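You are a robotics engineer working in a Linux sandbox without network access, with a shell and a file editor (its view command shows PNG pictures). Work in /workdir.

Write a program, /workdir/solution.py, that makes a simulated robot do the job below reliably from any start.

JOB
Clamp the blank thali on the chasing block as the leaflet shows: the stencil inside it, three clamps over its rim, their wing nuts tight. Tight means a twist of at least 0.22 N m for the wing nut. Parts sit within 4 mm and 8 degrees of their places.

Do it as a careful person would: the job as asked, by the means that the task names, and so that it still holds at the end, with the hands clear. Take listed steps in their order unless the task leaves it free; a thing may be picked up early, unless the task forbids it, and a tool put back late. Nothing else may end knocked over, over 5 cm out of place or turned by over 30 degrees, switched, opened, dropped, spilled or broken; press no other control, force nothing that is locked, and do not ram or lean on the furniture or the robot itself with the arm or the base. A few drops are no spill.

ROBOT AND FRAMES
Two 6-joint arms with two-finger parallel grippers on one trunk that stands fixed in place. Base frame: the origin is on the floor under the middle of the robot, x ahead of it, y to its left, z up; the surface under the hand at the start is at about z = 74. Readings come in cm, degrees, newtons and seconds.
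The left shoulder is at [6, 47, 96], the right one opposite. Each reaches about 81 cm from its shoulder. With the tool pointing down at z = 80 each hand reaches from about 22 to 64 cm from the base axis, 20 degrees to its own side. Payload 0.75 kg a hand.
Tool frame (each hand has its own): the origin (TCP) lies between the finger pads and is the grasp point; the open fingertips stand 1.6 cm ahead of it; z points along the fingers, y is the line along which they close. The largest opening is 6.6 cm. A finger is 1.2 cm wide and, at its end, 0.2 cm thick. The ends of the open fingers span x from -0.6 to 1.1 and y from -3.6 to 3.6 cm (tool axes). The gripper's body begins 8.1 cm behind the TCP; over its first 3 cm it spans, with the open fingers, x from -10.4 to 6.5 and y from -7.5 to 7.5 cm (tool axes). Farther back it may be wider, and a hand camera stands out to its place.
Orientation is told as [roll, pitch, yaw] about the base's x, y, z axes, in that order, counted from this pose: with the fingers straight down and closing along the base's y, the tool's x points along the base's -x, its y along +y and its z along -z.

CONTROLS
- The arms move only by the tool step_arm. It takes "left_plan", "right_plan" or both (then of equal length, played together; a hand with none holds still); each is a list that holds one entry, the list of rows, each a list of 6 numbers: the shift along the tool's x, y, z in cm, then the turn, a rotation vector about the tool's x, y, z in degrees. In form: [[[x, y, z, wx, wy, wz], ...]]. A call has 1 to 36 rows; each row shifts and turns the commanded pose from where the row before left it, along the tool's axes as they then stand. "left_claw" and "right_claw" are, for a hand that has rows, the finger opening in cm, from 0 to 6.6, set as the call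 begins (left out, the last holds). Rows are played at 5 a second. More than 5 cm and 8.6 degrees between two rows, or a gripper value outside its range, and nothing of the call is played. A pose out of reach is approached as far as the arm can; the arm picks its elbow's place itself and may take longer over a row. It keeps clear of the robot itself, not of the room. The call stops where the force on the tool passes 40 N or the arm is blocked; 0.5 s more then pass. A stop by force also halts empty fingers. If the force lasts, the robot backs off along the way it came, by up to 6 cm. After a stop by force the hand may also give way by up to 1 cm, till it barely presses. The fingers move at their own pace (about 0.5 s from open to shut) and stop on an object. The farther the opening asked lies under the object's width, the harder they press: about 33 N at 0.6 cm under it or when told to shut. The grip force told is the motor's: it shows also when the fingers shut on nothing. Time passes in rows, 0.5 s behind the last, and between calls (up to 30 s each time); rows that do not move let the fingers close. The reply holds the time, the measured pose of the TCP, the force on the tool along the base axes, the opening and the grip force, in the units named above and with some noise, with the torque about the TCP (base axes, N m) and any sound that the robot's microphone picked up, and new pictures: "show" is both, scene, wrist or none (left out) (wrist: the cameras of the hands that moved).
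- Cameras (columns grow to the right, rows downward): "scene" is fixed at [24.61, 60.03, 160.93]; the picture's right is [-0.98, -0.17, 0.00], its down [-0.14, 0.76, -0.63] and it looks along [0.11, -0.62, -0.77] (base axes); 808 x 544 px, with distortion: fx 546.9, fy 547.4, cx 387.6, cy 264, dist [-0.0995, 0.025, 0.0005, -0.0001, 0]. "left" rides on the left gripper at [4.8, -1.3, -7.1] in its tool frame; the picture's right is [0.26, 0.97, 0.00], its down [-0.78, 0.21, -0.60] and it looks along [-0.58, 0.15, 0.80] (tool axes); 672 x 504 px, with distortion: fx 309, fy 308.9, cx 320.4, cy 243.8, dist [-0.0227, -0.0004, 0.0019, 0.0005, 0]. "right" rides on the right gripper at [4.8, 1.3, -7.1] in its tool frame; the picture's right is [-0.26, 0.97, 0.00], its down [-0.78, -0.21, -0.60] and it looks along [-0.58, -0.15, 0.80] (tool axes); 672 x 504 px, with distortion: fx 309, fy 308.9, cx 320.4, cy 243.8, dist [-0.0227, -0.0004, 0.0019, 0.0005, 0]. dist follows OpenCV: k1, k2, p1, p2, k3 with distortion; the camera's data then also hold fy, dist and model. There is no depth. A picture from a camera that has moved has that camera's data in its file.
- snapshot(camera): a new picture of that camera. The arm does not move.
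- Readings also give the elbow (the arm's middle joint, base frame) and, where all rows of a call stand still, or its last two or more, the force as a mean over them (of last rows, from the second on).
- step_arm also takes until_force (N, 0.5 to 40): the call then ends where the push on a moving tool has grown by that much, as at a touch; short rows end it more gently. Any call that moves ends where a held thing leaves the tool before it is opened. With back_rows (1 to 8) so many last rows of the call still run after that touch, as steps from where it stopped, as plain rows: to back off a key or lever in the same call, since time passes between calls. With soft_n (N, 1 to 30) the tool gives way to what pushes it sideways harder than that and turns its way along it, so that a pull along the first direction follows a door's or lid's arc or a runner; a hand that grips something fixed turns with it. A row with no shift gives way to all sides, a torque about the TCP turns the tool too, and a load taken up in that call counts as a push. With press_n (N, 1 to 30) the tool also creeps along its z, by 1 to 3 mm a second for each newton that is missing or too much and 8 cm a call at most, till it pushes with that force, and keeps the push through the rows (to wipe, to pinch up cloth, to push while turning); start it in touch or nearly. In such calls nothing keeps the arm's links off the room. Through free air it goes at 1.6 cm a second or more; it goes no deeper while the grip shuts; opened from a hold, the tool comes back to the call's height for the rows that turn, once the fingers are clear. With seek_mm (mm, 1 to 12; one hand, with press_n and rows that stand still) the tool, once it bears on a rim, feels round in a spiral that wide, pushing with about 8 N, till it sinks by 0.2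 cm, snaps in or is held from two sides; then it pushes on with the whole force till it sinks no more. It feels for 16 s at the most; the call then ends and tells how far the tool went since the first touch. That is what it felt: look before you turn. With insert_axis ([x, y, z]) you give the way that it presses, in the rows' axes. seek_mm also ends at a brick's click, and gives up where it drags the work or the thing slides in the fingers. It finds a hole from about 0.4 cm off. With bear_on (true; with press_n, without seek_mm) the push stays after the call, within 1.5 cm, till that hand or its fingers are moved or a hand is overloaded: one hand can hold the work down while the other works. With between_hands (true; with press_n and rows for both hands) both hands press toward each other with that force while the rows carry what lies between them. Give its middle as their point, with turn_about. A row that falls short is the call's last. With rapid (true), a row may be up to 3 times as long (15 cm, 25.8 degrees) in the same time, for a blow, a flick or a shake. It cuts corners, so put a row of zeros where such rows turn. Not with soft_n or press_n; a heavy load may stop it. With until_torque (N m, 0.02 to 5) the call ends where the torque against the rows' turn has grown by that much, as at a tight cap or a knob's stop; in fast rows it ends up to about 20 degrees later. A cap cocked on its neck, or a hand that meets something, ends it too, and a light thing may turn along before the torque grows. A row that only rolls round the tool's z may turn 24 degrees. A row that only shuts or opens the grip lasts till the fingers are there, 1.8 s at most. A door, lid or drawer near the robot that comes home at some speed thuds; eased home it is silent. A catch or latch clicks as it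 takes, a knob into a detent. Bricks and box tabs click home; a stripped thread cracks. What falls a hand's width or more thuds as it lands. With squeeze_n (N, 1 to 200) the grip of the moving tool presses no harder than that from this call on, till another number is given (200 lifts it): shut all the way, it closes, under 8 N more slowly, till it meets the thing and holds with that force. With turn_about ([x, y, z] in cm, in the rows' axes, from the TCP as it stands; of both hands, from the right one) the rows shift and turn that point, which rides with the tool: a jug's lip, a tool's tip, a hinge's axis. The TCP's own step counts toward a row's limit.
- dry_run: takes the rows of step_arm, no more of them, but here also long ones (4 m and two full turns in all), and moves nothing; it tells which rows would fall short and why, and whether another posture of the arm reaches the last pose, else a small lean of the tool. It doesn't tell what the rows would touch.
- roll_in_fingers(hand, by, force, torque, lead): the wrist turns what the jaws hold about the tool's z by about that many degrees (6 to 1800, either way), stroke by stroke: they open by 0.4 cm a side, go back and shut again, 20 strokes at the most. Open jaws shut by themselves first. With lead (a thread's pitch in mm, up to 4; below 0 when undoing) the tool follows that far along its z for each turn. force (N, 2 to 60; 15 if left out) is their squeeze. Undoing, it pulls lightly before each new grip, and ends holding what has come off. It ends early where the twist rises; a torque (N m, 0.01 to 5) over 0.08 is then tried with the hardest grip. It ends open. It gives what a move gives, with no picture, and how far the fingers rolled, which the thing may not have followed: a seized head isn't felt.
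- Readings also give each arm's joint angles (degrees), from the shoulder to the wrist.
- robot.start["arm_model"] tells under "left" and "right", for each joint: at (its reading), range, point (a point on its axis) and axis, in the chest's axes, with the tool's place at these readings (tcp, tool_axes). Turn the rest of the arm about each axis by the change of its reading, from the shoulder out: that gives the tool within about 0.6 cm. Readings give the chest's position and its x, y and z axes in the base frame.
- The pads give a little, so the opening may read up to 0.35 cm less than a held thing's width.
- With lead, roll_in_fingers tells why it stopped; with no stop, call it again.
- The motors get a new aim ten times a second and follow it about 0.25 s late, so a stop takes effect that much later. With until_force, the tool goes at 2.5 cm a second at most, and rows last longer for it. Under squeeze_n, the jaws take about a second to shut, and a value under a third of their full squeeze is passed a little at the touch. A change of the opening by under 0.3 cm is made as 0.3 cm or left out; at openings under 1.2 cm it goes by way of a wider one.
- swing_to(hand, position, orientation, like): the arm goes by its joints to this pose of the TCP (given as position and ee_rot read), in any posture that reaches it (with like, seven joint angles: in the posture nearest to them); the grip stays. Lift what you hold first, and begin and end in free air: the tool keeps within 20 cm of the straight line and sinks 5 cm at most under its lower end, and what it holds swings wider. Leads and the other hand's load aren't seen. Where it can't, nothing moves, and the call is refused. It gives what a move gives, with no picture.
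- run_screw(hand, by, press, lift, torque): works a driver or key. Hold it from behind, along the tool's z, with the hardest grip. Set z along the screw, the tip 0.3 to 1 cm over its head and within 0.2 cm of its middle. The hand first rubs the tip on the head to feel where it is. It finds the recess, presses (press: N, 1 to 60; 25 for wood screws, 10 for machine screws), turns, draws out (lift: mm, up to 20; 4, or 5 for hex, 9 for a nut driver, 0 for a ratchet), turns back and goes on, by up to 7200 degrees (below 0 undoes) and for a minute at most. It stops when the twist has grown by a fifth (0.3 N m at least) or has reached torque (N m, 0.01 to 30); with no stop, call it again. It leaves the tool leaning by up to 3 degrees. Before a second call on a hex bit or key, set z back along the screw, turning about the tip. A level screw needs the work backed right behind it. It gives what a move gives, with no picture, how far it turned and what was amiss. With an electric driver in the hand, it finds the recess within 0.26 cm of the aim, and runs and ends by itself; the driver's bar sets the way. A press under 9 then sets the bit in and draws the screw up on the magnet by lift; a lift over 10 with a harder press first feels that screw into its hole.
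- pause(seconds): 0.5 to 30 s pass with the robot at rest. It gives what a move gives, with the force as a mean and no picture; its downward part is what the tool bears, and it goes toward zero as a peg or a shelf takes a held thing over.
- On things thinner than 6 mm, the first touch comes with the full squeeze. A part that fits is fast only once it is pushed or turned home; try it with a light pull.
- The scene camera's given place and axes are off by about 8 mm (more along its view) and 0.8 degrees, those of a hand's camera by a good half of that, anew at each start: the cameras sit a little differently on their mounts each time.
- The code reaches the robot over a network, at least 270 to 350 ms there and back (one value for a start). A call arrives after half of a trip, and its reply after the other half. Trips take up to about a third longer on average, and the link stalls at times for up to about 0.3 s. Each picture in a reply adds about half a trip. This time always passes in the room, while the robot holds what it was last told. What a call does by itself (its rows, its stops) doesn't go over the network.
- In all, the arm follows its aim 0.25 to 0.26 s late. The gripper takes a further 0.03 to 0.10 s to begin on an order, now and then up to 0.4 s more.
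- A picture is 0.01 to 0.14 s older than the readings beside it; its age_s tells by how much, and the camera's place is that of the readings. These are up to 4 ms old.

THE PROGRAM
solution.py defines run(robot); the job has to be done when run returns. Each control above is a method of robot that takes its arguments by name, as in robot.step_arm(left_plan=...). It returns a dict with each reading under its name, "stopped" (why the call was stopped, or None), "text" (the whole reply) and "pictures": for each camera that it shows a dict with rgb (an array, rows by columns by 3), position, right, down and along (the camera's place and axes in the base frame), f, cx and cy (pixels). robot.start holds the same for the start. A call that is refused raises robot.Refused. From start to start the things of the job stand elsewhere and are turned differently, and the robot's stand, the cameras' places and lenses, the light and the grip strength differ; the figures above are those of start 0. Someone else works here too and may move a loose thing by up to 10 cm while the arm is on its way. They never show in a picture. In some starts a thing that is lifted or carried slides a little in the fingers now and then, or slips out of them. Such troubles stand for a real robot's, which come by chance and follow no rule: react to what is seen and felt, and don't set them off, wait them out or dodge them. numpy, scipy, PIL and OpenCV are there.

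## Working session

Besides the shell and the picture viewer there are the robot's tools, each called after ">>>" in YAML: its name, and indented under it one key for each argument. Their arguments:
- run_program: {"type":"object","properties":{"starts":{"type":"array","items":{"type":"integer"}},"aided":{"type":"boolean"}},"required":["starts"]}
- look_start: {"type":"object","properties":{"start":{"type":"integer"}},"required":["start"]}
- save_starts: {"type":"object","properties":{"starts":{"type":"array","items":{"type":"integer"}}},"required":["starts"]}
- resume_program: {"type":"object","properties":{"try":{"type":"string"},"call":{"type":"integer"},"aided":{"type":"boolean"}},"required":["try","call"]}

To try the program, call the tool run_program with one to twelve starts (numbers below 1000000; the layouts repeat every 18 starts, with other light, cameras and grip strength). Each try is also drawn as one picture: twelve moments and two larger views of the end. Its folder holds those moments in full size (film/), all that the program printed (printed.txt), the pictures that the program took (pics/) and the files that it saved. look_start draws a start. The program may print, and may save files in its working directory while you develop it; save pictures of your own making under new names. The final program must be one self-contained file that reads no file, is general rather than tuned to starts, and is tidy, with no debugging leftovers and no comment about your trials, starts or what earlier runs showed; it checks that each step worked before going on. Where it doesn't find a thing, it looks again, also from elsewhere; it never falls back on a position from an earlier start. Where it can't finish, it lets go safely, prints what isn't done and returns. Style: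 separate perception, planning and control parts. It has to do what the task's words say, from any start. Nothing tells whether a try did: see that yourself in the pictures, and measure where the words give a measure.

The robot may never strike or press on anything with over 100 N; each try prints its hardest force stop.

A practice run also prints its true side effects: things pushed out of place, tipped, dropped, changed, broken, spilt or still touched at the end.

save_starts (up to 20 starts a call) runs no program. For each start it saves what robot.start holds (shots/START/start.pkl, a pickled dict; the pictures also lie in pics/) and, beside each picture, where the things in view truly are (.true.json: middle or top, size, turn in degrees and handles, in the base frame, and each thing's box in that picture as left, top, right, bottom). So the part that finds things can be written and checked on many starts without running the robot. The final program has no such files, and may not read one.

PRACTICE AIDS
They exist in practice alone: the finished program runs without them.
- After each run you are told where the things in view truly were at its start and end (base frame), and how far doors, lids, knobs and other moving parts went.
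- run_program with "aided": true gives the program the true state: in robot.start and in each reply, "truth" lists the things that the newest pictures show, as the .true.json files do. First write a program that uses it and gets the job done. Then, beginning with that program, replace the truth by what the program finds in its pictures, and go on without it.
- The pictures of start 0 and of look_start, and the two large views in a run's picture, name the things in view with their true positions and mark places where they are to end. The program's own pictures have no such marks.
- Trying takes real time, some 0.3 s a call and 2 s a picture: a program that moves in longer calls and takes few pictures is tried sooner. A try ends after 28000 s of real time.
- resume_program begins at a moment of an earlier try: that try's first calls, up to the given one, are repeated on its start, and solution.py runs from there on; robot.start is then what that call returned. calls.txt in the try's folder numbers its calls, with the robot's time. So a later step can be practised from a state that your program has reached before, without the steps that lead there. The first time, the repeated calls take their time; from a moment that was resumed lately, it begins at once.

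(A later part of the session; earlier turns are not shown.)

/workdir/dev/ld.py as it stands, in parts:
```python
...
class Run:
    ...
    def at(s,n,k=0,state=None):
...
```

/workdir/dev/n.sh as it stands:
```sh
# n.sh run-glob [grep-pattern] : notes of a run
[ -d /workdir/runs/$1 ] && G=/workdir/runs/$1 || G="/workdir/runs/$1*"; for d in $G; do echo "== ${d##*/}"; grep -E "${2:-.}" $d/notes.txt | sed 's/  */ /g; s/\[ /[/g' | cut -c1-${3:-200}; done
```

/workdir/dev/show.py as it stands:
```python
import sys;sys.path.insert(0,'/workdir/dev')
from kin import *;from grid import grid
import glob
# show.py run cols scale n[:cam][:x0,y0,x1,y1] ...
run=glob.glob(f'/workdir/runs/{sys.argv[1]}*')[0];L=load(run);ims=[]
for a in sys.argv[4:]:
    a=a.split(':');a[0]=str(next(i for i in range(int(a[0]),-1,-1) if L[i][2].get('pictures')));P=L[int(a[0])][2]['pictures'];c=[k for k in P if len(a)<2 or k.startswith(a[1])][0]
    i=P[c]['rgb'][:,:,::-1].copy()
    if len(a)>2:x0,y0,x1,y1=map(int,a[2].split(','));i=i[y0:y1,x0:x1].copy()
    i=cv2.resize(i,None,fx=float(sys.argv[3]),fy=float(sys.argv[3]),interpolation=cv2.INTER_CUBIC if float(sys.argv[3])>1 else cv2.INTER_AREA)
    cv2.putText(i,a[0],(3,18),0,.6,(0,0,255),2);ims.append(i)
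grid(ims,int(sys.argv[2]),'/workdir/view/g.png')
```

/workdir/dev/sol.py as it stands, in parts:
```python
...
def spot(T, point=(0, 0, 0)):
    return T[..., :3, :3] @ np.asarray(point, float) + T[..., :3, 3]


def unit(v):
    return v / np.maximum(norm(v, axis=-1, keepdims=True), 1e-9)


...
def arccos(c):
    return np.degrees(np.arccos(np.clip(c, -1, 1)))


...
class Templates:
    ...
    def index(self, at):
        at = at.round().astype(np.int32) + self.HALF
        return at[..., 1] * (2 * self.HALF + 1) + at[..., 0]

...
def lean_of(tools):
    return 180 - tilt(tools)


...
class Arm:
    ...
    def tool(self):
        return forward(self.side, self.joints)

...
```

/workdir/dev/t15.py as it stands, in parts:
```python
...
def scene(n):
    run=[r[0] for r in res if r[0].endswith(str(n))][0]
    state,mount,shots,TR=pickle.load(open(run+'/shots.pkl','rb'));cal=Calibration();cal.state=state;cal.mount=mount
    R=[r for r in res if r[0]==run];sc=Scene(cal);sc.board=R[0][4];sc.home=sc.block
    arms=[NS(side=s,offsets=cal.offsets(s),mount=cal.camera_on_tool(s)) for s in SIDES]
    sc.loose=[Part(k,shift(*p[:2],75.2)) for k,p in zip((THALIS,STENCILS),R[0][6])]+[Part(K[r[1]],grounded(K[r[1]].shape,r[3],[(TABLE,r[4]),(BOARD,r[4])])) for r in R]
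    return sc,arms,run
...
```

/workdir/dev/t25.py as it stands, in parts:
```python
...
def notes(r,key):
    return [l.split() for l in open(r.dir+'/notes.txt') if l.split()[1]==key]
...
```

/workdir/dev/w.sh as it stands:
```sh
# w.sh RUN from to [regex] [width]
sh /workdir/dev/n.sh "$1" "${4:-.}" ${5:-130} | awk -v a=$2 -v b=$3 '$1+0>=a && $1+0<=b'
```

```bash
cd /workdir && sh dev/n.sh 026_start5 'PLAN|SEAT|TROUBLE|inspect stencil|pre|gap|grip|REST' 170 | head -70
```

```text
== 026_start5
33 inspect stencil [59.25 -36.5 76.08] 0.65 [59.54 -36.65 75.73] 0.29
52 PLAN thali left 0.45 seated True move [0. -0. -0.] at [58.88 26.16 76.21] 0.25 width 0.20 shown 1.00 leans 24.10 23.87
53 pre 0.88 37 [-0.04 0.09 0.07]
60 gap 0.22 0.20
61 grip 0.62 15 0.20 [0.06 -0.04 0.73 -6.47 -7.24 -1.55]
62 grip 0.68 16 0.20 [0.01 0.01 -0.08 1.42 4.45 -0.62]
66 grip 0.69 15 0.20 [0. 0.01 -0.05 0.69 2.26 -0.32]
68 grip 0.70 15 0.20 [0. 0. -0.03 0.44 1.6 -0.15]
79 SEAT thali 0.93 [-0.05 -0.16 0.13 -0.36 0.01 0. ]
79 PLAN stencil right 0.40 seated True move [0. -0. -0.] at [59.53 -36.66 77.13] 0.29 width 2.36 shown 1.00 leans 17.96 17.78
81 pre 0.06 333 [-0.05 0.2 0.08]
81 TROUBLE the stencil is no longer there
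94 inspect stencil [55.5 -28.75 76.08] 0.95 [55.68 -28.85 75.7 ] 0.22
94 PLAN stencil right 0.41 seated True move [0. -0. -0.] at [55.67 -28.85 77.1 ] 0.22 width 2.36 shown 1.00 leans 17.99 17.78
95 pre 0.94 319 [0.04 0.01 0.27]
99 gap 2.24 2.36
100 grip 0.89 193 2.24 [0. -0. 0.02 -0.21 -0.32 0.11]
101 TROUBLE stopped on the way: stopped in row 8 (right hand): the held thing left the tool; the commanded pose is now the measured one
114 inspect stencil [58. -21.5 76.08] 0.32 [57.32 -21.39 76.79] 3.92
115 inspect stencil [58. -21.5 76.08] 0.29 [57.4 -21.47 76.91] 3.99
118 inspect stencil [22.25 -12.25 76.08] 0.03 [25.02 -13.3 76.65] 0.68
121 inspect stencil [23.5 -38. 76.08] 0.04 [21.83 -37.99 74.37] 2.48
125 inspect stencil [25.25 13.75 76.08] 0.03 [27.95 11.77 76.28] 3.51
135 inspect stencil [58. -21.5 76.08] 0.31 [57.38 -21.43 76.92] 3.87
136 inspect stencil [58. -21.5 76.08] 0.29 [57.42 -21.49 76.91] 4.05
139 TROUBLE stopped on the way: stopped in row 14 (left hand): the arm was blocked; the commanded pose is now the measured one
153 inspect stencil [57.75 -21.5 76.08] 0.32 [57.35 -21.44 76.92] 5.12
154 inspect stencil [57.75 -21.5 76.08] 0.29 [57.39 -21.49 76.91] 4.43
157 inspect stencil [23.5 -37.75 76.08] 0.03 [22.47 -35.34 75.19] 1.85
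160 inspect stencil [23. -13.75 76.08] 0.04 [25.31 -11.85 76.69] 3.70
164 inspect stencil [25.25 13.75 76.08] 0.03 [26.83 11.85 76.56] 6.06
174 inspect stencil [57.75 -21.5 76.08] 0.31 [57.35 -21.44 76.96] 4.38
175 inspect stencil [57.75 -21.5 76.08] 0.29 [57.43 -21.49 76.93] 3.88
178 TROUBLE stopped on the way: stopped in row 14 (left hand): the arm was blocked (forearm on something outside); the commanded pose is now the measured one
192 inspect stencil [57.75 -21.5 76.08] 0.32 [57.36 -21.42 76.78] 4.98
193 inspect stencil [57.75 -21.5 76.08] 0.27 [57.48 -21.55 77.06] 3.60
196 inspect stencil [24. -38. 76.08] 0.12 [22.33 -40.17 73.88] 0.02
199 inspect stencil [23.25 -14.5 76.08] 0.04 [25.58 -13.1 77.32] 2.54
203 inspect stencil [25. 13.75 76.08] 0.03 [26.73 12.43 76.75] 3.78
213 inspect stencil [57.75 -21.5 76.08] 0.31 [57.35 -21.44 76.95] 3.74
214 inspect stencil [57.75 -21.5 76.08] 0.28 [57.41 -21.47 76.88] 3.54
217 TROUBLE stopped on the way: stopped in row 13 (left hand): the arm was blocked; the commanded pose is now the measured one
231 inspect stencil [57.75 -21.5 76.08] 0.31 [57.42 -21.48 77.09] 4.38
232 inspect stencil [57.75 -21.5 76.08] 0.27 [57.47 -21.53 76.93] 3.02
235 inspect stencil [23.5 -36.25 76.08] 0.07 [21.75 -39.15 73.82] 1.25
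238 inspect stencil [23. -14.25 76.08] 0.04 [25.48 -13.56 76.84] 3.54
242 inspect stencil [25. 13.75 76.08] 0.03 [26.99 11.76 76.5 ] 0.78
252 inspect stencil [57.75 -21.5 76.08] 0.31 [57.38 -21.41 76.89] 3.65
253 inspect stencil [57.75 -21.5 76.08] 0.29 [57.43 -21.45 76.87] 3.87
256 TROUBLE stopped on the way: stopped in row 13 (left hand): the arm was blocked; the commanded pose is now the measured one
270 inspect stencil [57.75 -21.5 76.08] 0.31 [57.38 -21.41 76.89] 3.15
271 inspect stencil [57.75 -21.5 76.08] 0.29 [57.44 -21.46 76.85] 3.88
274 inspect stencil [23.5 -38.25 76.08] 0.04 [22.72 -35.6 75.48] 2.59
277 inspect stencil [23.5 -14.75 76.08] 0.04 [25.86 -15.49 77.84] 1.58
281 inspect stencil [25. 14.25 76.08] 0.03 [27.15 12.19 76.5 ] 0.48
291 inspect stencil [57.75 -21.5 76.08] 0.30 [57.42 -21.49 76.91] 2.61
294 TROUBLE stopped on the way: stopped in row 13 (left hand): the arm was blocked (forearm on something outside); the commanded pose is now the measured one
308 inspect stencil [57.75 -21.5 76.08] 0.31 [57.38 -21.47 77.05] 4.24
309 inspect stencil [57.75 -21.5 76.08] 0.29 [57.38 -21.5 76.97] 4.48
312 inspect stencil [23.25 -38.75 76.08] 0.04 [23.15 -37.41 75.9 ] 1.60
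315 inspect stencil [23.25 -14.5 76.08] 0.04 [22.14 -13.45 74.77] 0.53
319 inspect stencil [24.75 15.25 76.08] 0.06 [22.82 17.57 75.73] 2.02
329 inspect stencil [57.75 -21.5 76.08] 0.30 [57.4 -21.49 76.87] 2.80
330 inspect stencil [57.75 -21.5 76.08] 0.28 [57.4 -21.52 76.95] 4.14
334 inspect stencil [23.75 53.75 76.08] 0.05 [21.44 52.66 73.74] 3.49
337 inspect stencil [24. 31.5 76.08] 0.06 [23.3 29.72 76.33] 5.72
341 inspect stencil [23.25 -14. 76.08] 0.04 [25.47 -11.4 76.82] 3.48
341 TROUBLE no stencil within reach
354 inspect stencil [57.75 -21.25 76.08] 0.30 [57.39 -21.49 76.87] 3.33
```

```bash
cd /workdir && sh dev/n.sh 026_start7 'PLAN|SEAT|TROUBLE|STROKE|FORK|stroke' 150 | cut -c1-150 | head -60; sh dev/n.sh 026_start13 'TROUBLE' 100 | head -30
```

```text
== 026_start7
54 PLAN thali left 0.38 seated True move [-0. 0. 0.] at [45.56 15.79 76.49] 0.42 width 0.20 shown 1.00 leans 17.87 18.13
83 SEAT thali 0.95 [-0.06 0.19 0.08 0.07 -0.32 -0. ]
83 PLAN stencil right 0.11 seated True move [0. 0. 0.] at [50.5 -41.35 77.13] 0.19 width 2.36 shown 1.00 leans 0.20 0.07
93 TROUBLE the stencil is not well in the fingers
99 TROUBLE the block is not where it was
105 TROUBLE the block is not where it was
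110 TROUBLE the block is not where it was
116 TROUBLE the block is not where it was
121 TROUBLE the block is not where it was
126 TROUBLE the block is not where it was
131 TROUBLE the block is not where it was
137 TROUBLE the block is not where it was
142 TROUBLE the block is not where it was
148 TROUBLE the block is not where it was
153 TROUBLE the block is not where it was
159 TROUBLE the block is not where it was
162 TROUBLE stopped on the way: stopped in row 11 (right hand): the held thing left the tool; the commanded pose is now the measured one
177 PLAN stencil right 0.05 seated True move [0. -0. -0.] at [40.03 -12. 83.62] 11.14 width 2.36 shown 1.00 leans 6.53 4.65
200 SEAT stencil 0.92 [0.05 0.12 0.1 -0.13 0.26 0.36]
200 PLAN clamp right 0.83 seated True move [0. -0. -0.] at [37.41 -42.01 76.01] 27.80 width 2.00 shown 0.69 leans 29.73 1.94
241 SEAT clamp 0.75 [0.1 0.01 -0.07 -0.57 -0.94 -0.71]
241 PLAN clamp right 2.66 seated True move [0.06 -0. 60. ] at [25.25 -45.3 74.83] 28.24 width 2.00 shown 0.65 leans 18.07 46.31
241 STROKE [0.06 -0. 0.09 0. 0. 60. ] [0.06 -0. 0.09 0. 0. 60. ] [np.float64(16.0), np.float64(0.0)]
255 stroke [0.25 -0.46 -0.07 0. 0. -23.56] [0.52 -0.02 -0.07 0. 0. 36.44]
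255 STROKE [-0.41 0.32 0.07 0. 0. 23.56] [-0.41 0.32 0.07 0. 0. 23.56] [np.float64(16.0), np.float64(0.0)]
276 stroke [0.33 -0.38 -0.06 0. 0. -1.83] [0.5 0.09 -0.06 0. 0. 58.17]
276 PLAN clamp right 1.82 seated True move [0. 0. -0.] at [25.25 -45.3 74.83] 28.24 width 2.00 shown 0.65 leans 18.07 46.31
300 SEAT clamp 0.87 [-0.03 0.05 -0.04 0.52 -0.25 0.76]
300 PLAN clamp right 7.52 seated False move [0. -0. -0.] at [24.98 -34.92 75.25] 89.12 width 5.30 shown 0.77 leans 5.96 5.96
319 PLAN clamp right 8.88 seated False move [0. -0. -0.] at [48.7 -34.94 76.35] 89.60 width 5.30 shown 0.73 leans 0.16 0.16
333 PLAN clamp right 9.71 seated True move [-0.3 0.35 121.68] at [48.54 -34.87 76.36] 89.73 width 1.00 shown 0.79 leans 33.27 60.88
333 STROKE [-0.23 0.26 0.04 0. 0. 92.47] [-0.3 0.35 0.05 0. 0. 121.68] [np.float64(40.0), np.float64(24.0)]
352 stroke [0.88 0.66 -0.08 0. 0. -51.25] [-0.98 -0.13 -0.09 0. 0. 99.55]
352 STROKE [-0.04 -0.99 0.09 0. 0. 80.45] [-0.04 -0.99 0.09 0. 0. 80.45] [np.float64(24.0), np.float64(0.0)]
368 stroke [0.36 0.45 -0.06 0. 0. -31.99] [-0.36 -0.45 -0.06 0. 0. 148.01]
368 STROKE [-0.06 -0.57 0.06 0. 0. 31.99] [-0.06 -0.57 0.06 0. 0. 31.99] [np.float64(16.0), np.float64(0.0)]
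384 stroke [-0.42 -0.13 -0.03 0. 0. -0.08] [0.42 0.13 -0.03 0. 0. 179.92]
384 PLAN clamp right 8.38 seated True move [0. -0. -0.] at [48.54 -34.87 76.36] 89.73 width 1.00 shown 0.79 leans 33.27 60.88
396 PLAN clamp right 13.12 seated False move [0. -0. -0.] at [48.9 -33.13 76.37] 90.49 width 5.30 shown 0.75 leans 0.15 0.57
412 PLAN clamp right 8.76 seated True move [0. -0. -0.] at [48.3 -34.89 76.35] 89.36 width 1.00 shown 0.79 leans 33.21 60.51
430 PLAN clamp right 16.87 seated False move [0. -0. -0.] at [49.11 -33.06 76.3 ] 88.14 width 5.30 shown 0.73 leans 0.29 0.29
448 PLAN clamp right 8.03 seated True move [0. -0. -0.] at [48.42 -34.83 76.38] 90.28 width 1.00 shown 0.77 leans 33.31 61.42
466 PLAN clamp right 21.07 seated False move [0. -0. -0.] at [49.15 -32.83 76.34] 89.66 width 5.30 shown 0.73 leans 0.01 0.01
481 PLAN clamp right 7.85 seated True move [0. -0. -0.] at [48.37 -34.96 76.4 ] 90.61 width 1.00 shown 0.77 leans 33.45 61.78
497 PLAN clamp right 25.06 seated False move [0. -0. -0.] at [48.92 -33.39 76.34] 89.67 width 5.30 shown 0.73 leans 0.02 0.02
513 PLAN clamp right 7.76 seated True move [0. -0. -0.] at [48.51 -35.07 76.38] 90.49 width 1.00 shown 0.77 leans 33.27 61.61
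528 PLAN clamp right 29.02 seated False move [0. -0. -0.] at [49.13 -33.2 76.33] 89.39 width 5.30 shown 0.73 leans 0.12 0.12
546 PLAN clamp right 8.69 seated True move [0. -0. -0.] at [48.43 -34.83 76.35] 89.41 width 1.00 shown 0.79 leans 33.24 60.56
559 PLAN clamp right 33.12 seated False move [0. -0. -0.] at [49.07 -33.08 76.37] 90.56 width 5.30 shown 0.75 leans 0.13 0.63
573 PLAN clamp right 8.41 seated True move [0. -0. -0.] at [48.08 -34.97 76.34] 90.68 width 1.00 shown 0.79 leans 33.22 61.77
586 PLAN clamp right 37.04 seated False move [0. -0. -0.] at [48.94 -33.14 76.34] 89.57 width 5.30 shown 0.73 leans 0.48 0.48
599 PLAN clamp right 8.03 seated True move [0. -0. -0.] at [48.46 -35.1 76.38] 91.04 width 1.00 shown 0.77 leans 33.38 62.17
617 PLAN clamp right 41.03 seated False move [0. -0. -0.] at [48.3 -33.03 76.34] 89.44 width 5.30 shown 0.73 leans 0.09 0.09
623 TROUBLE the clamp has slipped
666 PLAN clamp right 43.74 seated False move [-0. 0. -0.] at [46.03 -29.72 76.9 ] 179.52 width 1.00 shown 0.81 leans 41.61 48.45
680 PLAN clamp right 8.21 seated True move [0.41 0.14 -14.91] at [50.11 -33. 76.35] 89.67 width 1.00 shown 0.81 leans 32.61 61.28
680 STROKE [0.41 0.14 0.02 0. 0. -14.91] [0.41 0.14 0.02 0. 0. -14.91] [np.float64(16.0), np.float64(0.0)]
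699 stroke [-0.82 -0.12 -0.01 0. 0. -9.67] [0.82 -0.09 -0.01 0. 0. 155.33]
699 STROKE [0.78 0.26 0.01 0. 0. 9.67] [0.78 0.26 0.01 0. 0. 9.67] [np.float64(16.0), np.float64(0.0)]
== 026_start13
63 TROUBLE the block is not where it was
69 TROUBLE the block is not where it was
295 TROUBLE the block does not move
396 TROUBLE the block does not move
496 TROUBLE the block does not move
594 TROUBLE the block does not move
696 TROUBLE the block does not move
797 TROUBLE the block does not move
902 TROUBLE the block does not move
1005 TROUBLE the block does not move
1104 TROUBLE the block does not move
1209 TROUBLE the block does not move
1312 TROUBLE the block does not move
1411 TROUBLE the block does not move
1513 TROUBLE the block does not move
1610 TROUBLE the block does not move
1716 TROUBLE the block does not move
1818 TROUBLE the block does not move
1917 TROUBLE the block does not move
2016 TROUBLE the block does not move
2119 TROUBLE the block does not move
2223 TROUBLE the block does not move
2330 TROUBLE the block does not move
2430 TROUBLE the block does not move
2528 TROUBLE the block does not move
2630 TROUBLE the block does not move
2731 TROUBLE the block does not move
2837 TROUBLE the block does not move
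3266 TROUBLE the wing nut is no longer there
```

```bash
cd /workdir && sh dev/w.sh 026_start13 195 262 'PLAN|STROKE|handle|gaps|turned|stroke' 190 | sed 's/np.float64//g'; sh dev/w.sh 026_start7 241 384 'STROKE|handle|gaps|turned|stroke' 190 | sed 's/np.float64//g' | head -40
```

```text
200 PLAN clamp right 2.37 seated True move [0.08 0.05 -90.11] at [26.63 -32.9 75.32] 41.97 width 2.00 shown 0.69 leans 0.38 42.10
200 STROKE [0.08 0.05 -0.01 -0. -0. -90.11] [0.08 0.05 -0.01 -0. -0. -90.11] [(8.0), (8.0)]
204 handle [-0.02 -0.09 0.06]
207 handle [-0.02 -0.05 0.05]
208 gaps [0.7, 0.74]
209 turned stopped in row 20 (left hand): the held thing left the tool; the commanded pose is now the measured one [0.55 0.58 0.02 0. 0. 39.99] [-2.7, 2.8, 0.2] [-2.5, -2.9, -1.6]
214 stroke [-0.89 -0.16 0.02 0. 0. 50.88] [-0.16 0.89 0.02 0. 0. -39.12]
214 STROKE [0.69 -0.59 -0.02 0. 0. -50.88] [0.69 -0.59 -0.02 0. 0. -50.88] [(8.0), (8.0)]
219 handle [-0.04 0.08 -0.04]
222 handle [0.01 -0.05 -0.09]
223 gaps [0.7, 0.74]
224 turned stopped in row 7 (left hand): the held thing left the tool; the commanded pose is now the measured one [-0.26 0.14 0.01 0. 0. 34.69] [-0.1, 0.2, 0.3] [-2.2, -3.2, -0.7]
229 stroke [-1.86 -0.3 0.01 0. 0. 46.81] [-0.3 1.86 0.01 0. 0. -43.19]
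229 STROKE [1.49 -1.15 -0.01 0. 0. -46.81] [1.49 -1.15 -0.01 0. 0. -46.81] [(8.0), (8.0)]
234 handle [-0.06 0.06 -0.15]
237 handle [-0.04 -0.02 0.04]
238 gaps [0.7, 0.74]
239 turned stopped in row 6 (left hand): the held thing left the tool; the commanded pose is now the measured one [-0.66 0.37 0.01 0. 0. 36.8 ] [1.3, 0.9, -1.1] [-3.2, -3.3, -3.1]
244 stroke [-1.87 -0.26 0.01 0. 0. 46.62] [-0.26 1.87 0.01 0. 0. -43.38]
244 STROKE [1.47 -1.18 -0.01 0. 0. -46.62] [1.47 -1.18 -0.01 0. 0. -46.62] [(8.0), (8.0)]
249 handle [0.01 -0.04 -0.13]
255 handle [0.08 0.08 -0.05]
256 gaps [0.7, 0.74]
257 turned stopped in row 6 (left hand): the held thing left the tool; the commanded pose is now the measured one [-0.74 0.35 0.01 0. 0. 36.79] [2.3, -3.2, 0.4] [-2.6, -3.3, 0.4]
241 STROKE [0.06 -0. 0.09 0. 0. 60. ] [0.06 -0. 0.09 0. 0. 60. ] [(16.0), (0.0)]
245 handle [0. -0.03 0.05]
248 handle [0.06 -0.07 -0.02]
249 gaps [0.72, 0.72]
250 turned stopped in row 20 (right hand): the held thing left the tool; the commanded pose is now the measured one [1.49 -0.41 -0.07 0. 0. -14.49] [2.7, -6.7, 4.2] [4.5, 3.0, 1.0]
255 stroke [0.25 -0.46 -0.07 0. 0. -23.56] [0.52 -0.02 -0.07 0. 0. 36.44]
255 STROKE [-0.41 0.32 0.07 0. 0. 23.56] [-0.41 0.32 0.07 0. 0. 23.56] [(16.0), (0.0)]
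263 handle [-0.01 -0. -0.12]
268 handle [0.08 -0.09 0.07]
269 gaps [0.72, 0.72]
270 turned None [0.66 -0.46 -0.06 0. 0. -10.23] [1.9, 18.9, -0.7] [-20.2, -9.7, 3.8]
271 turned None [0.37 -0.43 -0.06 0. 0. -1.46] [1.6, 22.2, 0.1] [-20.2, -12.4, 2.8]
276 stroke [0.33 -0.38 -0.06 0. 0. -1.83] [0.5 0.09 -0.06 0. 0. 58.17]
333 STROKE [-0.23 0.26 0.04 0. 0. 92.47] [-0.3 0.35 0.05 0. 0. 121.68] [(40.0), (24.0)]
341 handle [0.05 -0.07 -0.14]
345 handle [-0.03 -0.13 -0.22]
346 gaps [0.74, 0.72]
347 turned stopped in row 19 (right hand): the held thing left the tool; the commanded pose is now the measured one [-0.22 -0.2 -0.08 0. 0. -42.9 ] [-3.4, 1.2, 5.6] [1.0, 0.0, 0.0]
352 stroke [0.88 0.66 -0.08 0. 0. -51.25] [-0.98 -0.13 -0.09 0. 0. 99.55]
352 STROKE [-0.04 -0.99 0.09 0. 0. 80.45] [-0.04 -0.99 0.09 0. 0. 80.45] [(24.0), (0.0)]
357 handle [-0.06 0.05 0.06]
361 handle [-0.02 0.05 0.06]
362 gaps [0.74, 0.72]
363 turned stopped in row 23 (right hand): the held thing left the tool; the commanded pose is now the measured one [-0.56 -0.64 -0.07 0. 0. -21.71] [1.6, -3.9, 0.6] [-1.0, -1.3, -0.9]
368 stroke [0.36 0.45 -0.06 0. 0. -31.99] [-0.36 -0.45 -0.06 0. 0. 148.01]
368 STROKE [-0.06 -0.57 0.06 0. 0. 31.99] [-0.06 -0.57 0.06 0. 0. 31.99] [(16.0), (0.0)]
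372 handle [-0.07 -0.08 0.06]
376 handle [0.04 -0.07 -0.04]
377 gaps [0.72, 0.72]
378 turned None [-0.69 -0.32 -0.04 0. 0. -9.64] [1.2, 17.3, -0.1] [-20.6, -9.0, 3.3]
379 turned None [-0.52 -0.16 -0.04 0. 0. -0.39] [0.5, 19.8, -0.1] [-13.8, -9.9, -2.2]
384 stroke [-0.42 -0.13 -0.03 0. 0. -0.08] [0.42 0.13 -0.03 0. 0. 179.92]
```

```bash
cd /workdir && python3 dev/show.py 026_start13 3 0.85 201 205 212 214 215 220; ls runs/026_start13*/film | head -20
```

```text
00_0s.png
01_106s.png
02_440s.png
03_838s.png
04_1280s.png
05_2408s.png
06_2967s.png
07_4043s.png
08_4973s.png
09_6114s.png
10_8338s.png
11_8815s.png
```

View /workdir/view/g.png

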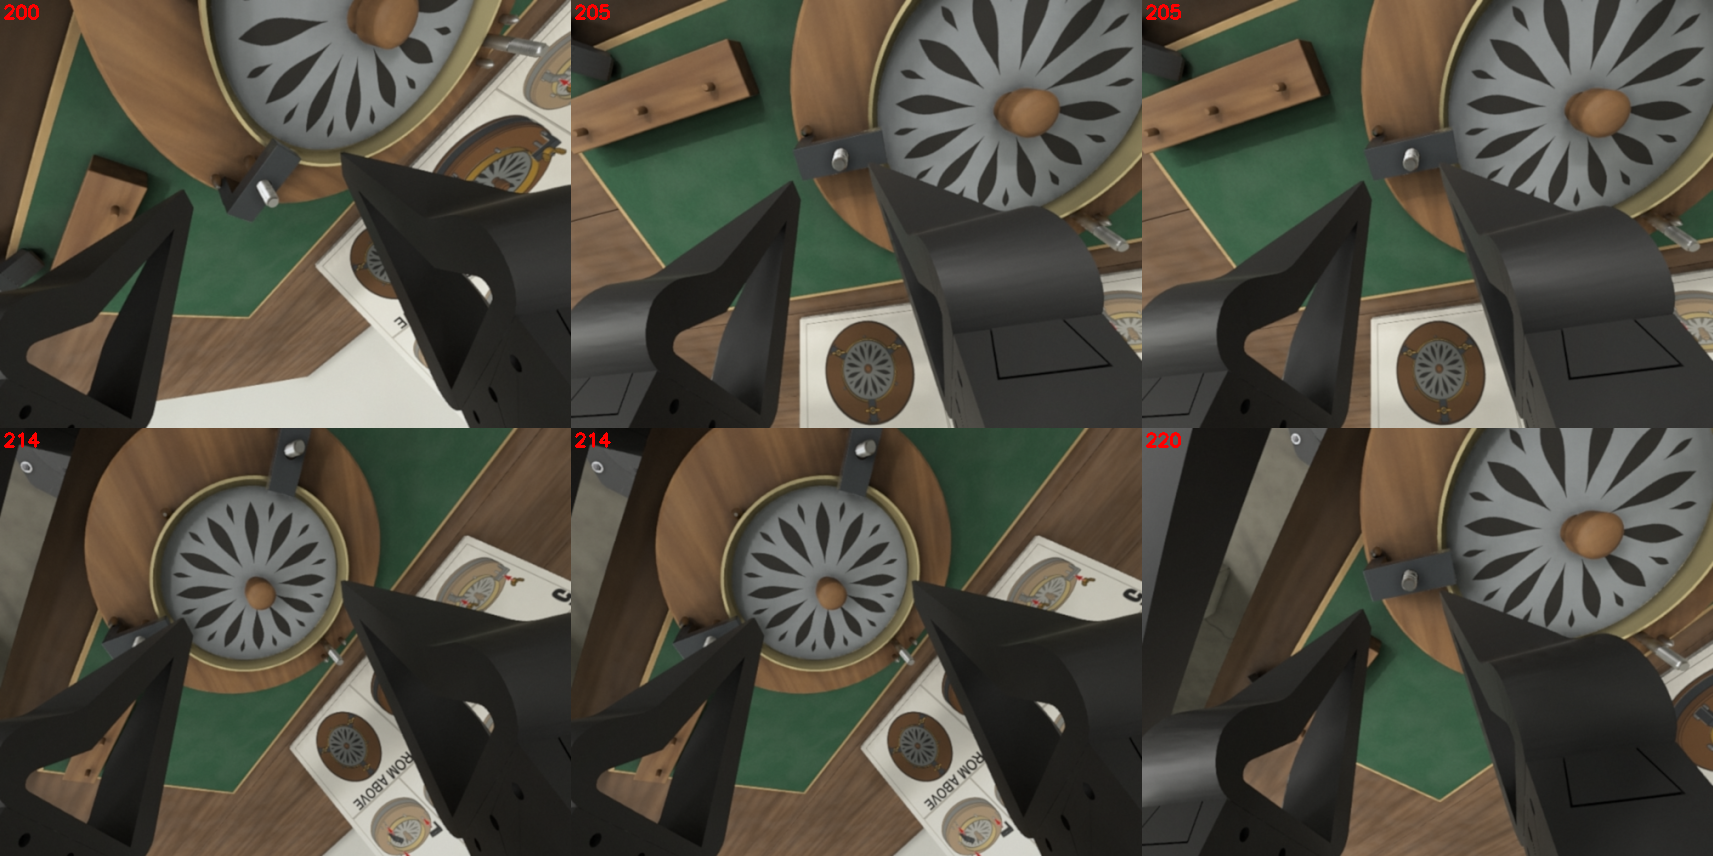

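```bash
cd /workdir/dev && cat > t28.py <<'E'
from t25 import *
import glob
for d in sorted(glob.glob(f'/workdir/runs/{sys.argv[1]}_start*')):
    r=Run(d.split('/')[-1]);N=notes(r,'gaps');T={int(l[0]):l for l in notes(r,'turned')};S=notes(r,'STROKE')
    for l in N[:7]:
        n=int(l[0]);j=r.at(n);b=j.scene.block;tips=[spot(a.tool,(.25,0,1.1)) for a in j.arms];line=unit(tips[1]-tips[0])
        m=min([k for k in T if k>n]+[9999])
        if m>n+3:continue
        ang=[arccos(abs(unit(a.tool[:3,1]*(1,1,0))@line)) for a in j.arms]
        offs=[min((spot(inv(a.tool)@b@s,(0,0,8.8)) for s in STUDS),key=norm)[0]-.25 for a in j.arms]
        t=' '.join(T[m][2:]);R=r.L[m][2]
        print(d[-7:],n,'ang',np.round(ang),'off',np.round(offs,2),'lean',[round(lean_of(a.tool)) for a in j.arms],'F',r.L[n][2]['left_grasp_force'],t[:31] if 'stopped' in t else '',t[t.index('['):].split(']')[0].split()[-1],R['left_ft_force'],R['right_ft_force'])
E
python3 t28.py 026
```

```text
start10 155 ang [45. 75.] off [-0.15 -0.06] lean [16, 0] F 23.3  10.16 [-21.0, 15.9, 4.5] [18.2, 1.7, -0.1]
start10 257 ang [30. 15.] off [-0.16  0.03] lean [40, 25] F 23.2 stopped in row 9 (left hand): t 52.39 [2.5, -3.9, 0.1] [-2.4, -1.9, -1.2]
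start10 274 ang [31. 15.] off [ 0.   -0.03] lean [40, 24] F 22.8 stopped in row 9 (left hand): t 58.72 [-5.7, 10.0, -0.1] [-2.0, 0.1, -1.4]
start10 290 ang [31. 15.] off [-0.05 -0.07] lean [40, 24] F 23.3 stopped in row 9 (left hand): t 49.64 [3.1, -2.9, -0.2] [-1.8, -0.2, -0.3]
start10 307 ang [30. 15.] off [-0.14  0.03] lean [40, 24] F 22.8 stopped in row 10 (right hand): 51.47 [1.4, 3.1, -4.8] [-5.5, -3.8, -1.5]
start10 322 ang [30. 60.] off [-0.18 -0.04] lean [40, 8] F 23.1  9.59 [-21.5, 9.2, -0.6] [19.4, 12.0, -9.3]
start10 426 ang [75. 60.] off [-0.21  0.03] lean [16, 0] F 23.0  -1.9 [15.3, -19.5, -6.2] [16.4, 9.3, -5.9]
start11 141 ang [15. 44.] off [-0.01 -0.05] lean [32, 8] F 30.8  11.17 [-24.8, 23.3, 4.8] [-6.0, -23.3, 3.4]
start11 174 ang [61. 15.] off [-0.03 -0.07] lean [24, 24] F 30.7  9.56 [-22.3, 10.0, 0.5] [20.6, 14.2, -5.8]
start11 217 ang [45. 45.] off [-0.22  0.02] lean [32, 32] F 30.7  -14.08 [-12.1, 32.4, 5.9] [-19.1, -21.5, 3.7]
start11 233 ang [14. 59.] off [-0.39 -0.  ] lean [40, 8] F 31.0  -7.66 [2.0, 13.7, 0.3] [-23.4, -7.8, 2.6]
start11 294 ang [76. 45.] off [-0.29 -0.19] lean [32, 32] F 30.6  -13.72 [-9.2, 34.8, 8.2] [-22.3, -24.8, 3.2]
start11 460 ang [58. 45.] off [0.32 0.02] lean [32, 32] F 30.5  8.2 [-27.8, 12.8, 0.5] [1.5, -10.9, -1.9]
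start13 208 ang [15. 30.] off [-0.03 -0.  ] lean [8, 8] F 28.0 stopped in row 20 (left hand):  39.99 [-2.7, 2.8, 0.2] [-2.5, -2.9, -1.6]
start13 223 ang [14. 30.] off [-0.05  0.05] lean [8, 8] F 28.3 stopped in row 7 (left hand): t 34.69 [-0.1, 0.2, 0.3] [-2.2, -3.2, -0.7]
start13 238 ang [15. 30.] off [0.11 0.  ] lean [8, 8] F 28.3 stopped in row 6 (left hand): t 36.8 [1.3, 0.9, -1.1] [-3.2, -3.3, -3.1]
start13 256 ang [15. 30.] off [-0.02  0.02] lean [8, 8] F 28.1 stopped in row 6 (left hand): t 36.79 [2.3, -3.2, 0.4] [-2.6, -3.3, 0.4]
start13 272 ang [16. 29.] off [-0.02 -0.23] lean [8, 8] F 28.1 stopped in row 6 (left hand): t 36.53 [-0.8, 2.4, -0.9] [-2.6, -3.2, -0.3]
start13 289 ang [15. 30.] off [-0.   0.1] lean [8, 8] F 27.4 stopped in row 6 (left hand): t 36.65 [-3.3, 4.8, -1.1] [-2.8, -3.8, 1.2]
start13 307 ang [15. 30.] off [-0.07  0.1 ] lean [8, 8] F 28.0 stopped in row 6 (left hand): t 35.7 [2.7, -4.3, 0.6] [-2.4, -3.1, 0.5]
start15 174 ang [90. 75.] off [ 0.11 -0.06] lean [0, 0] F 33.1  11.57 [-24.9, 16.3, 2.6] [6.8, -8.6, 1.8]
start15 257 ang [60. 45.] off [-0.32 -0.22] lean [32, 32] F 33.5  9.03 [-25.1, 11.2, 0.2] [1.0, -17.7, 0.2]
start15 307 ang [ 0. 45.] off [ 0.11 -0.13] lean [8, 8] F 32.9  -11.72 [0.4, 19.9, -0.7] [-25.2, -14.3, 5.6]
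start15 346 ang [59. 30.] off [0.   0.06] lean [0, 8] F 32.8  5.5 [8.4, -19.9, -1.8] [18.8, 9.4, -3.5]
start15 497 ang [45. 30.] off [0.24 0.06] lean [32, 32] F 33.2  -9.82 [2.7, 13.8, 0.8] [-26.2, -8.3, -2.0]
start16 124 ang [45.  1.] off [0.05 0.01] lean [8, 8] F 32.7  -10.35 [-3.1, 21.7, 3.5] [-24.0, -19.7, 3.0]
start16 166 ang [14. 61.] off [-0.04 -0.22] lean [24, 16] F 33.2  10.81 [-22.3, 22.3, 7.4] [-4.8, -28.9, 5.0]
start16 182 ang [60.  0.] off [ 0.   -0.02] lean [8, 16] F 33.6  4.6 [7.3, -22.3, -2.8] [18.5, 15.6, -4.8]
start16 401 ang [15. 30.] off [-0.23 -0.02] lean [24, 16] F 33.0  -9.1 [3.5, 11.9, -0.2] [-23.8, -10.7, -0.6]
_start4 147 ang [75. 16.] off [-0.18  0.06] lean [24, 16] F 28.0  -11.32 [-5.3, 23.4, 2.5] [-28.5, -18.7, 6.5]
_start4 192 ang [60. 15.] off [-0.35  0.06] lean [32, 16] F 27.4  10.8 [-26.8, 14.9, 6.6] [-3.2, -21.3, -0.7]
_start4 210 ang [30. 30.] off [-0.11 -0.02] lean [40, 16] F 27.7  9.34 [-22.0, 20.6, 5.5] [-7.6, -22.2, 4.1]
_start4 258 ang [75. 15.] off [-0.24 -0.1 ] lean [24, 16] F 28.1  -1.5 [19.2, -18.8, -5.9] [15.9, 11.5, -3.1]
_start4 406 ang [31. 75.] off [-0.21 -0.03] lean [40, 24] F 28.1  -6.05 [-4.2, 18.3, 0.3] [-21.4, -7.0, -0.2]
_start7 249 ang [45. 45.] off [-0.21  0.09] lean [16, 0] F 22.7 stopped in row 20 (right hand): -14.49 [2.7, -6.7, 4.2] [4.5, 3.0, 1.0]
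_start7 269 ang [75. 75.] off [-0.27  0.07] lean [16, 0] F 22.5  -10.23 [1.9, 18.9, -0.7] [-20.2, -9.7, 3.8]
_start7 346 ang [30. 15.] off [ 0.05 -0.22] lean [40, 24] F 23.0 stopped in row 19 (right hand): -42.9 [-3.4, 1.2, 5.6] [1.0, 0.0, 0.0]
_start7 362 ang [30. 15.] off [-0.16 -0.02] lean [24, 0] F 22.5 stopped in row 23 (right hand): -21.71 [1.6, -3.9, 0.6] [-1.0, -1.3, -0.9]
_start7 377 ang [76. 75.] off [-0.22  0.07] lean [16, 0] F 23.2  -9.64 [1.2, 17.3, -0.1] [-20.6, -9.0, 3.3]
_start7 691 ang [75. 75.] off [-0.3  0.1] lean [16, 0] F 23.3  9.41 [-0.2, -17.8, 1.4] [20.8, 5.7, 0.1]
_start7 710 ang [60. 75.] off [-0.04  0.12] lean [16, 0] F 23.1  -9.3 [19.9, -18.1, 0.2] [-14.0, -4.1, 1.0]
_start8 157 ang [75.  1.] off [-0.32 -0.02] lean [24, 16] F 30.0  -10.35 [-3.4, 23.6, 1.6] [-23.1, -14.6, 5.1]
_start8 199 ang [60.  1.] off [-0.29 -0.04] lean [32, 16] F 29.9  8.23 [-24.5, 14.7, 4.3] [1.4, -12.5, -2.8]
_start8 230 ang [31. 30.] off [0.37 0.07] lean [48, 16] F 30.1  11.48 [-23.4, 24.7, 6.3] [-8.7, -25.6, 3.7]
_start8 398 ang [75.  1.] off [ 0.27 -0.14] lean [24, 16] F 30.4  -9.91 [-4.7, 27.9, 3.1] [20.2, 6.6, 0.3]
_start8 580 ang [ 1. 30.] off [-0.2   0.01] lean [32, 0] F 29.8  -8.49 [2.9, 11.5, -0.5] [-21.8, -8.2, 2.3]
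```

```bash
cd /workdir && sh dev/w.sh 026_start7 300 430 'PLAN|pre|gap |grip|mount|REST|inspect' 170 | head -40; sh dev/w.sh 026_start7 83 180 '' 130 | head -24;  sh dev/w.sh 026_start13 52 100 'TROUBLE|grip|aim|block|gap|SEAT' 130 | head -24; sh dev/w.sh 026_start7 700 1400 'PLAN|SEAT|TROUBLE|FORK|mount' 150 | cut -c1-150
```

```text
300 PLAN clamp right 7.52 seated False move [0. -0. -0.] at [24.98 -34.92 75.25] 89.12 width 5.30 shown 0.77 leans 5.96 5.96
301 pre 0.71 124 [0.12 -0.02 -0.05]
307 gap 5.24 5.30
308 grip 0.83 130 5.24 [-0.1 -0.01 0.48 0.17 2.57 0. ]
308 REST 6.27
309 grip 0.85 130 5.24 [-0. 0. 0.01 -0.02 -0.03 0.07]
315 inspect clamp [48.8 -34.85 76.77] 0.57 [50.27 -34.59 76.02] 89.43
316 inspect clamp [48.8 -34.85 76.77] 0.56 [50.24 -34.6 76.02] 89.36
317 inspect clamp [48.8 -34.85 76.77] 0.57 [50.24 -34.59 76.03] 89.66
319 inspect clamp [48.8 -34.85 76.77] 0.59 [50.25 -34.58 76.04] 89.60
319 PLAN clamp right 8.88 seated False move [0. -0. -0.] at [48.7 -34.94 76.35] 89.60 width 5.30 shown 0.73 leans 0.16 0.16
320 pre 0.70 126 [-0. 0. -0.05]
323 gap 5.24 5.30
324 grip 0.85 123 5.24 [-0.16 -0. 0.24 0.04 -1.44 0.19]
324 REST 6.20
325 grip 0.86 123 5.24 [-0.01 -0. 0.02 -0. 0.07 -0.01]
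331 inspect clamp [48.61 -34.81 76.77] 0.54 [50.15 -34.5 76.08] 90.93
332 inspect clamp [48.61 -34.81 76.77] 0.57 [50.13 -34.52 76.09] 90.64
333 inspect clamp [48.61 -34.81 76.77] 0.59 [50.1 -34.51 76.06] 89.73
333 PLAN clamp right 9.71 seated True move [-0.3 0.35 121.68] at [48.54 -34.87 76.36] 89.73 width 1.00 shown 0.79 leans 33.27 60.88
384 PLAN clamp right 8.38 seated True move [0. -0. -0.] at [48.54 -34.87 76.36] 89.73 width 1.00 shown 0.79 leans 33.27 60.88
385 pre 0.76 126 [-0.05 0.12 -0. ]
388 gap 0.96 1.00
389 grip 0.86 126 0.94 [0.07 -0.07 0.14 13.49 -1.38 0.73]
389 mount inf 1
389 REST 4.67
390 grip 0.84 124 0.92 [0.01 0.01 0.07 0.76 2.39 -0.17]
396 inspect clamp [49.05 -34.13 76.46] 0.60 [49.58 -34.58 76.08] 90.49
396 PLAN clamp right 13.12 seated False move [0. -0. -0.] at [48.9 -33.13 76.37] 90.49 width 5.30 shown 0.75 leans 0.15 0.57
397 pre 0.74 127 [-0.05 0.03 -0.1 ]
400 gap 5.24 5.30
401 grip 0.85 123 5.24 [-0.12 -0. 0.25 0.33 0.04 -0.17]
401 REST 6.32
402 grip 0.84 122 5.24 [0.04 -0.01 0.01 -0.28 2.99 0.31]
408 inspect clamp [48.47 -34.85 76.63] 0.53 [49.85 -34.53 76. ] 88.58
409 inspect clamp [48.47 -34.85 76.63] 0.51 [49.83 -34.54 75.99] 88.11
410 inspect clamp [48.47 -34.85 76.63] 0.51 [49.8 -34.54 76.02] 89.72
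412 inspect clamp [48.47 -34.85 76.63] 0.56 [49.85 -34.51 76.03] 89.36
412 PLAN clamp right 8.76 seated True move [0. -0. -0.] at [48.3 -34.89 76.35] 89.36 width 1.00 shown 0.79 leans 33.21 60.51
413 pre 0.76 118 [-0.06 0.21 0.01]
83 SEAT thali 0.95 [-0.06 0.19 0.08 0.07 -0.32 -0. ]
83 PLAN stencil right 0.11 seated True move [0. 0. 0.] at [50.5 -41.35 77.13] 0.19 width 2.36 shown 1.00 leans 0.20 0.07
86 pre 0.91 69 [-0.09 0.04 -0.14]
90 down [0. 0.16 -0.21]
91 gap 2.26 2.36
92 grip 0.91 231 2.26 [-0.05 -0.01 0.11 -0.02 0.04 0.31]
92 mount 0.11 None
93 grip 0.25 223 2.26 [-0.48 -0.01 0.12 -2.29 2.41 0.8 ]
93 TROUBLE the stencil is not well in the fingers
96 block 0.19 81 [-12. -3.72 4.36 1.7 9.13 0.82]
97 block 0.16 245 [-0.26 -0.01 -0.26 -0.81 -1.74 -3.63]
98 block 0.23 206 [12.54 -3.59 -3.17 0.34 -8.6 -42.23]
99 block 0.21 163 [9.7 -12.08 1.85 -17.78 -12.97 33.63]
99 TROUBLE the block is not where it was
102 block 0.16 253 [-0.49 -0.19 0.08 1.2 -1.15 5.07]
103 block 0.21 118 [10.07 -9.26 -4.95 -6.42 -15.66 54.12]
104 block 0.25 77 [7.47 -4.9 -3.69 -1.8 -0.06 1.87]
105 block 0.30 200 [2.27 2.1 -1.59 -3.38 -16.94 -55.94]
105 TROUBLE the block is not where it was
107 block 0.16 224 [11.28 10.47 -2.05 5.88 -3.15 -21.81]
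108 block 0.19 158 [-5.12 -10.95 3.01 0.43 -3.01 -34.37]
109 block 0.18 263 [7.27 7.3 1.89 -0.08 -3.15 -57.93]
110 block 0.22 165 [9.97 -11.94 0.68 -16.71 -11.94 33.88]
110 TROUBLE the block is not where it was
58 gap 0.26 0.20
59 grip 0.68 30 0.26 [-0.01 -0.04 -0. 4.76 -1.57 0.2 ]
60 grip 0.85 29 0.26 [0.01 -0.02 -0.17 -0.04 -0.05 -0.11]
60 block 0.83 85 [-0.17 -0.18 -0.15 -0.43 0.6 -0.13]
60 aim 0.84 84 [-0.07 -0.09 -0.06] [-0.19 0.32 5.99 0.87 0.07 -0. ]
63 grip 0.85 30 0.26 [0. -0.01 -0.07 0.03 -0.25 -0.01]
63 block 0.54 42 [-0.07 -0.11 -0.04 -0.78 0.56 0.23]
63 TROUBLE the block is not where it was
66 block 0.43 246 [-0.03 -0.02 -0.07 0.27 -0.08 -0.07]
67 block 0.43 269 [0.02 0. -0.04 -0.04 -0.03 -0.26]
68 block 0.31 207 [-0.11 -0.03 0.15 -0.29 0.38 0.23]
69 block 0.38 240 [-0.05 0.03 0.05 -0.19 0.02 -0.23]
69 TROUBLE the block is not where it was
71 block 0.32 209 [-0.04 0.04 0.03 -0.33 -0.41 0.5 ]
72 block 0.41 263 [0.25 -0.02 -0.29 0.21 0.14 0.29]
73 block 0.65 179 [-0.05 0.08 -0.07 0.45 -0.22 0.25]
87 gap 0.22 0.20
88 grip 0.70 31 0.18 [-0. -0.06 -0. 4.5 -0.42 0.06]
89 grip 0.84 29 0.18 [0. -0.03 -0.17 -0.07 -0.12 -0.08]
89 block 0.84 47 [-0.13 -0.02 -0.35 0.94 1.15 -0.46]
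89 aim 0.71 47 [-0.03 -0.05 -0.02] [0.01 0.41 5.89 1.18 -0.35 0. ]
94 grip 0.85 30 0.18 [0. -0. -0.05 0.17 -0.61 -0.01]
94 block 0.63 19 [-0.06 -0.11 -0.02 -0.35 0.18 -0. ]
94 aim 0.63 17 [-0.04 -0.08 -0.01] [-0.07 -0.06 1.51 -0.55 0.08 0. ]
718 PLAN clamp right 7.77 seated True move [0. -0. -0.] at [50.11 -33. 76.35] 89.67 width 1.00 shown 0.81 leans 32.61 61.28
724 mount 2.86 1
741 SEAT clamp 0.23 [0.49 0.09 0.1 1.67 -9.01 -4.26]
741 TROUBLE the clamp does not sit on its seat
762 PLAN clamp right 1.36 seated True move [0. 0. 0.] at [28.93 -18.1 79.11] 3.58 width 2.00 shown 0.63 leans 0.17 3.43
770 mount 0.50 1
789 SEAT clamp 0.76 [0.07 -0.05 -0.07 0.29 -0.08 -0.25]
789 PLAN wing nut left 3.93 seated True move [1.7 1.51 122.6 ] at [32.78 19.95 76.36] 95.37 width 1.07 shown 0.80 leans 46.76 51.65
862 PLAN wing nut left 3.58 seated True move [-0. 0. 0.] at [32.78 19.95 76.36] 95.37 width 1.07 shown 0.80 leans 46.76 51.65
869 mount 2.61 1
881 SEAT wing nut 0.59 [0.05 0.15 0.09 -0.25 0.69 -2.5 ]
881 FORK right [0. -0. 0.] 2.00
1001 PLAN wing nut left 5.25 seated False move [-0. 0. 0.] at [30.16 27.61 75.12] 100.63 width 1.07 shown 0.80 leans 41.56 54.67
1016 PLAN wing nut left 1.29 seated True move [-0.68 1.02 73.84] at [47.13 21.1 76.75] 0.62 width 4.20 shown 0.82 leans 30.27 30.63
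1126 TROUBLE the block does not move
1129 PLAN wing nut left 1.30 seated True move [-1.28 -2.35 15.67] at [47.13 21.1 76.75] 0.62 width 4.20 shown 0.82 leans 30.27 30.63
1240 TROUBLE the block does not move
1243 PLAN wing nut left 1.30 seated True move [-1.41 -2.34 14.84] at [47.13 21.1 76.75] 0.62 width 4.20 shown 0.82 leans 30.27 30.63
1351 TROUBLE the block does not move
```

```bash
cd /workdir && python3 dev/show.py 026_start7 3 0.8 92 93 96 389 396 741; cp view/g.png view/m0.png; python3 dev/show.py 026_start5 3 0.8 112 114 139; cp view/g.png view/m1.png; python3 -c "
import cv2,numpy as np
a=cv2.imread('view/m0.png');b=cv2.imread('view/m1.png')
cv2.imwrite('view/g.png',np.vstack([a,b[:,:a.shape[1]]]))"; sh dev/w.sh 026_start7 1110 1190 'STROKE|gaps|turned|stroke' 150 | sed 's/np.float64//g' | head -12; sh dev/w.sh 026_start7 724 762 'aim|lower|inspect' 130
```

```text
1120 gaps [0.74, 0.74]
1121 turned stopped in row 7 (left hand): the held thing left the tool; the commanded pose is now the measured one [1.1 -0.29 0.03 0. 0. -3.74] [2.1, 
1126 stroke [1.85 1.89 0.02 0. 0. -15.68] [1.85 1.89 0.02 0. 0. -15.68]
1129 STROKE [-1.28 -2.35 -0.02 0. 0. 15.67] [-1.28 -2.35 -0.02 0. 0. 15.67] [(32.0), (0.0)]
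1143 gaps [0.74, 0.74]
1144 turned stopped in row 5 (left hand): the held thing left the tool; the commanded pose is now the measured one [1.39 0.67 0.02 0. 0. -8.57] [3.5, 
1149 stroke [1.88 1.88 0.02 0. 0. -15.62] [1.88 1.88 0.02 0. 0. -15.62]
1149 STROKE [-1.3 -2.32 -0.02 0. 0. 15.62] [-1.3 -2.32 -0.02 0. 0. 15.62] [(32.0), (0.0)]
1160 gaps [0.74, 0.74]
1161 turned stopped in row 7 (left hand): the held thing left the tool; the commanded pose is now the measured one [1.04 -0.22 0.02 0. 0. -4.39] [-1.3
1166 stroke [1.92 1.93 0.02 0. 0. -15.11] [1.92 1.93 0.02 0. 0. -15.11]
1166 STROKE [-1.35 -2.36 -0.02 0. 0. 15.11] [-1.35 -2.36 -0.02 0. 0. 15.11] [(32.0), (0.0)]
725 aim 0.64 94 [0.1 0.05 -0.2 ] [-0.18 0.1 5.64 -0.71 0.8 0.05]
728 aim 0.70 14 [0.14 -0.02 -0.15] [0.06 -0.05 3.35 0.34 -0.18 -0.65]
729 lower 0 [-0.02 -0.01 3.03] [0. 0.] 0.94
730 lower 0 [0.18 0.03 2.63] [0.01 0.01] 0.94
731 lower 0 [-0.05 -0.06 2.27] [-0.11 -0.01] 0.94
732 lower 0 [-0.05 -0.02 1.87] [-0.11 -0.01] 0.94
733 lower 0 [0.04 -0.1 1.47] [-0.11 -0.01] 0.94
734 lower 0 [-0.04 -0.02 1.09] [-0.11 -0.01] 0.94
735 lower 0 [0.05 0.03 0.73] [-0.11 -0.01] 0.94
736 lower 0 [-0.04 -0.02 0.34] [-0.11 -0.01] 0.94
737 lower 0 [-0.05 -0.02 -0.03] [-0.11 -0.01] 0.94
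755 inspect clamp [18. 3.75 76.14] 0.24 [16.55 5.82 78.38] 133.29
759 inspect clamp [18.5 -6. 76.14] 0.17 [15.65 -6.59 73.87] 5.05
762 inspect clamp [29.25 -18.25 81.05] 0.85 [29.03 -17.99 77.45] 3.58
```

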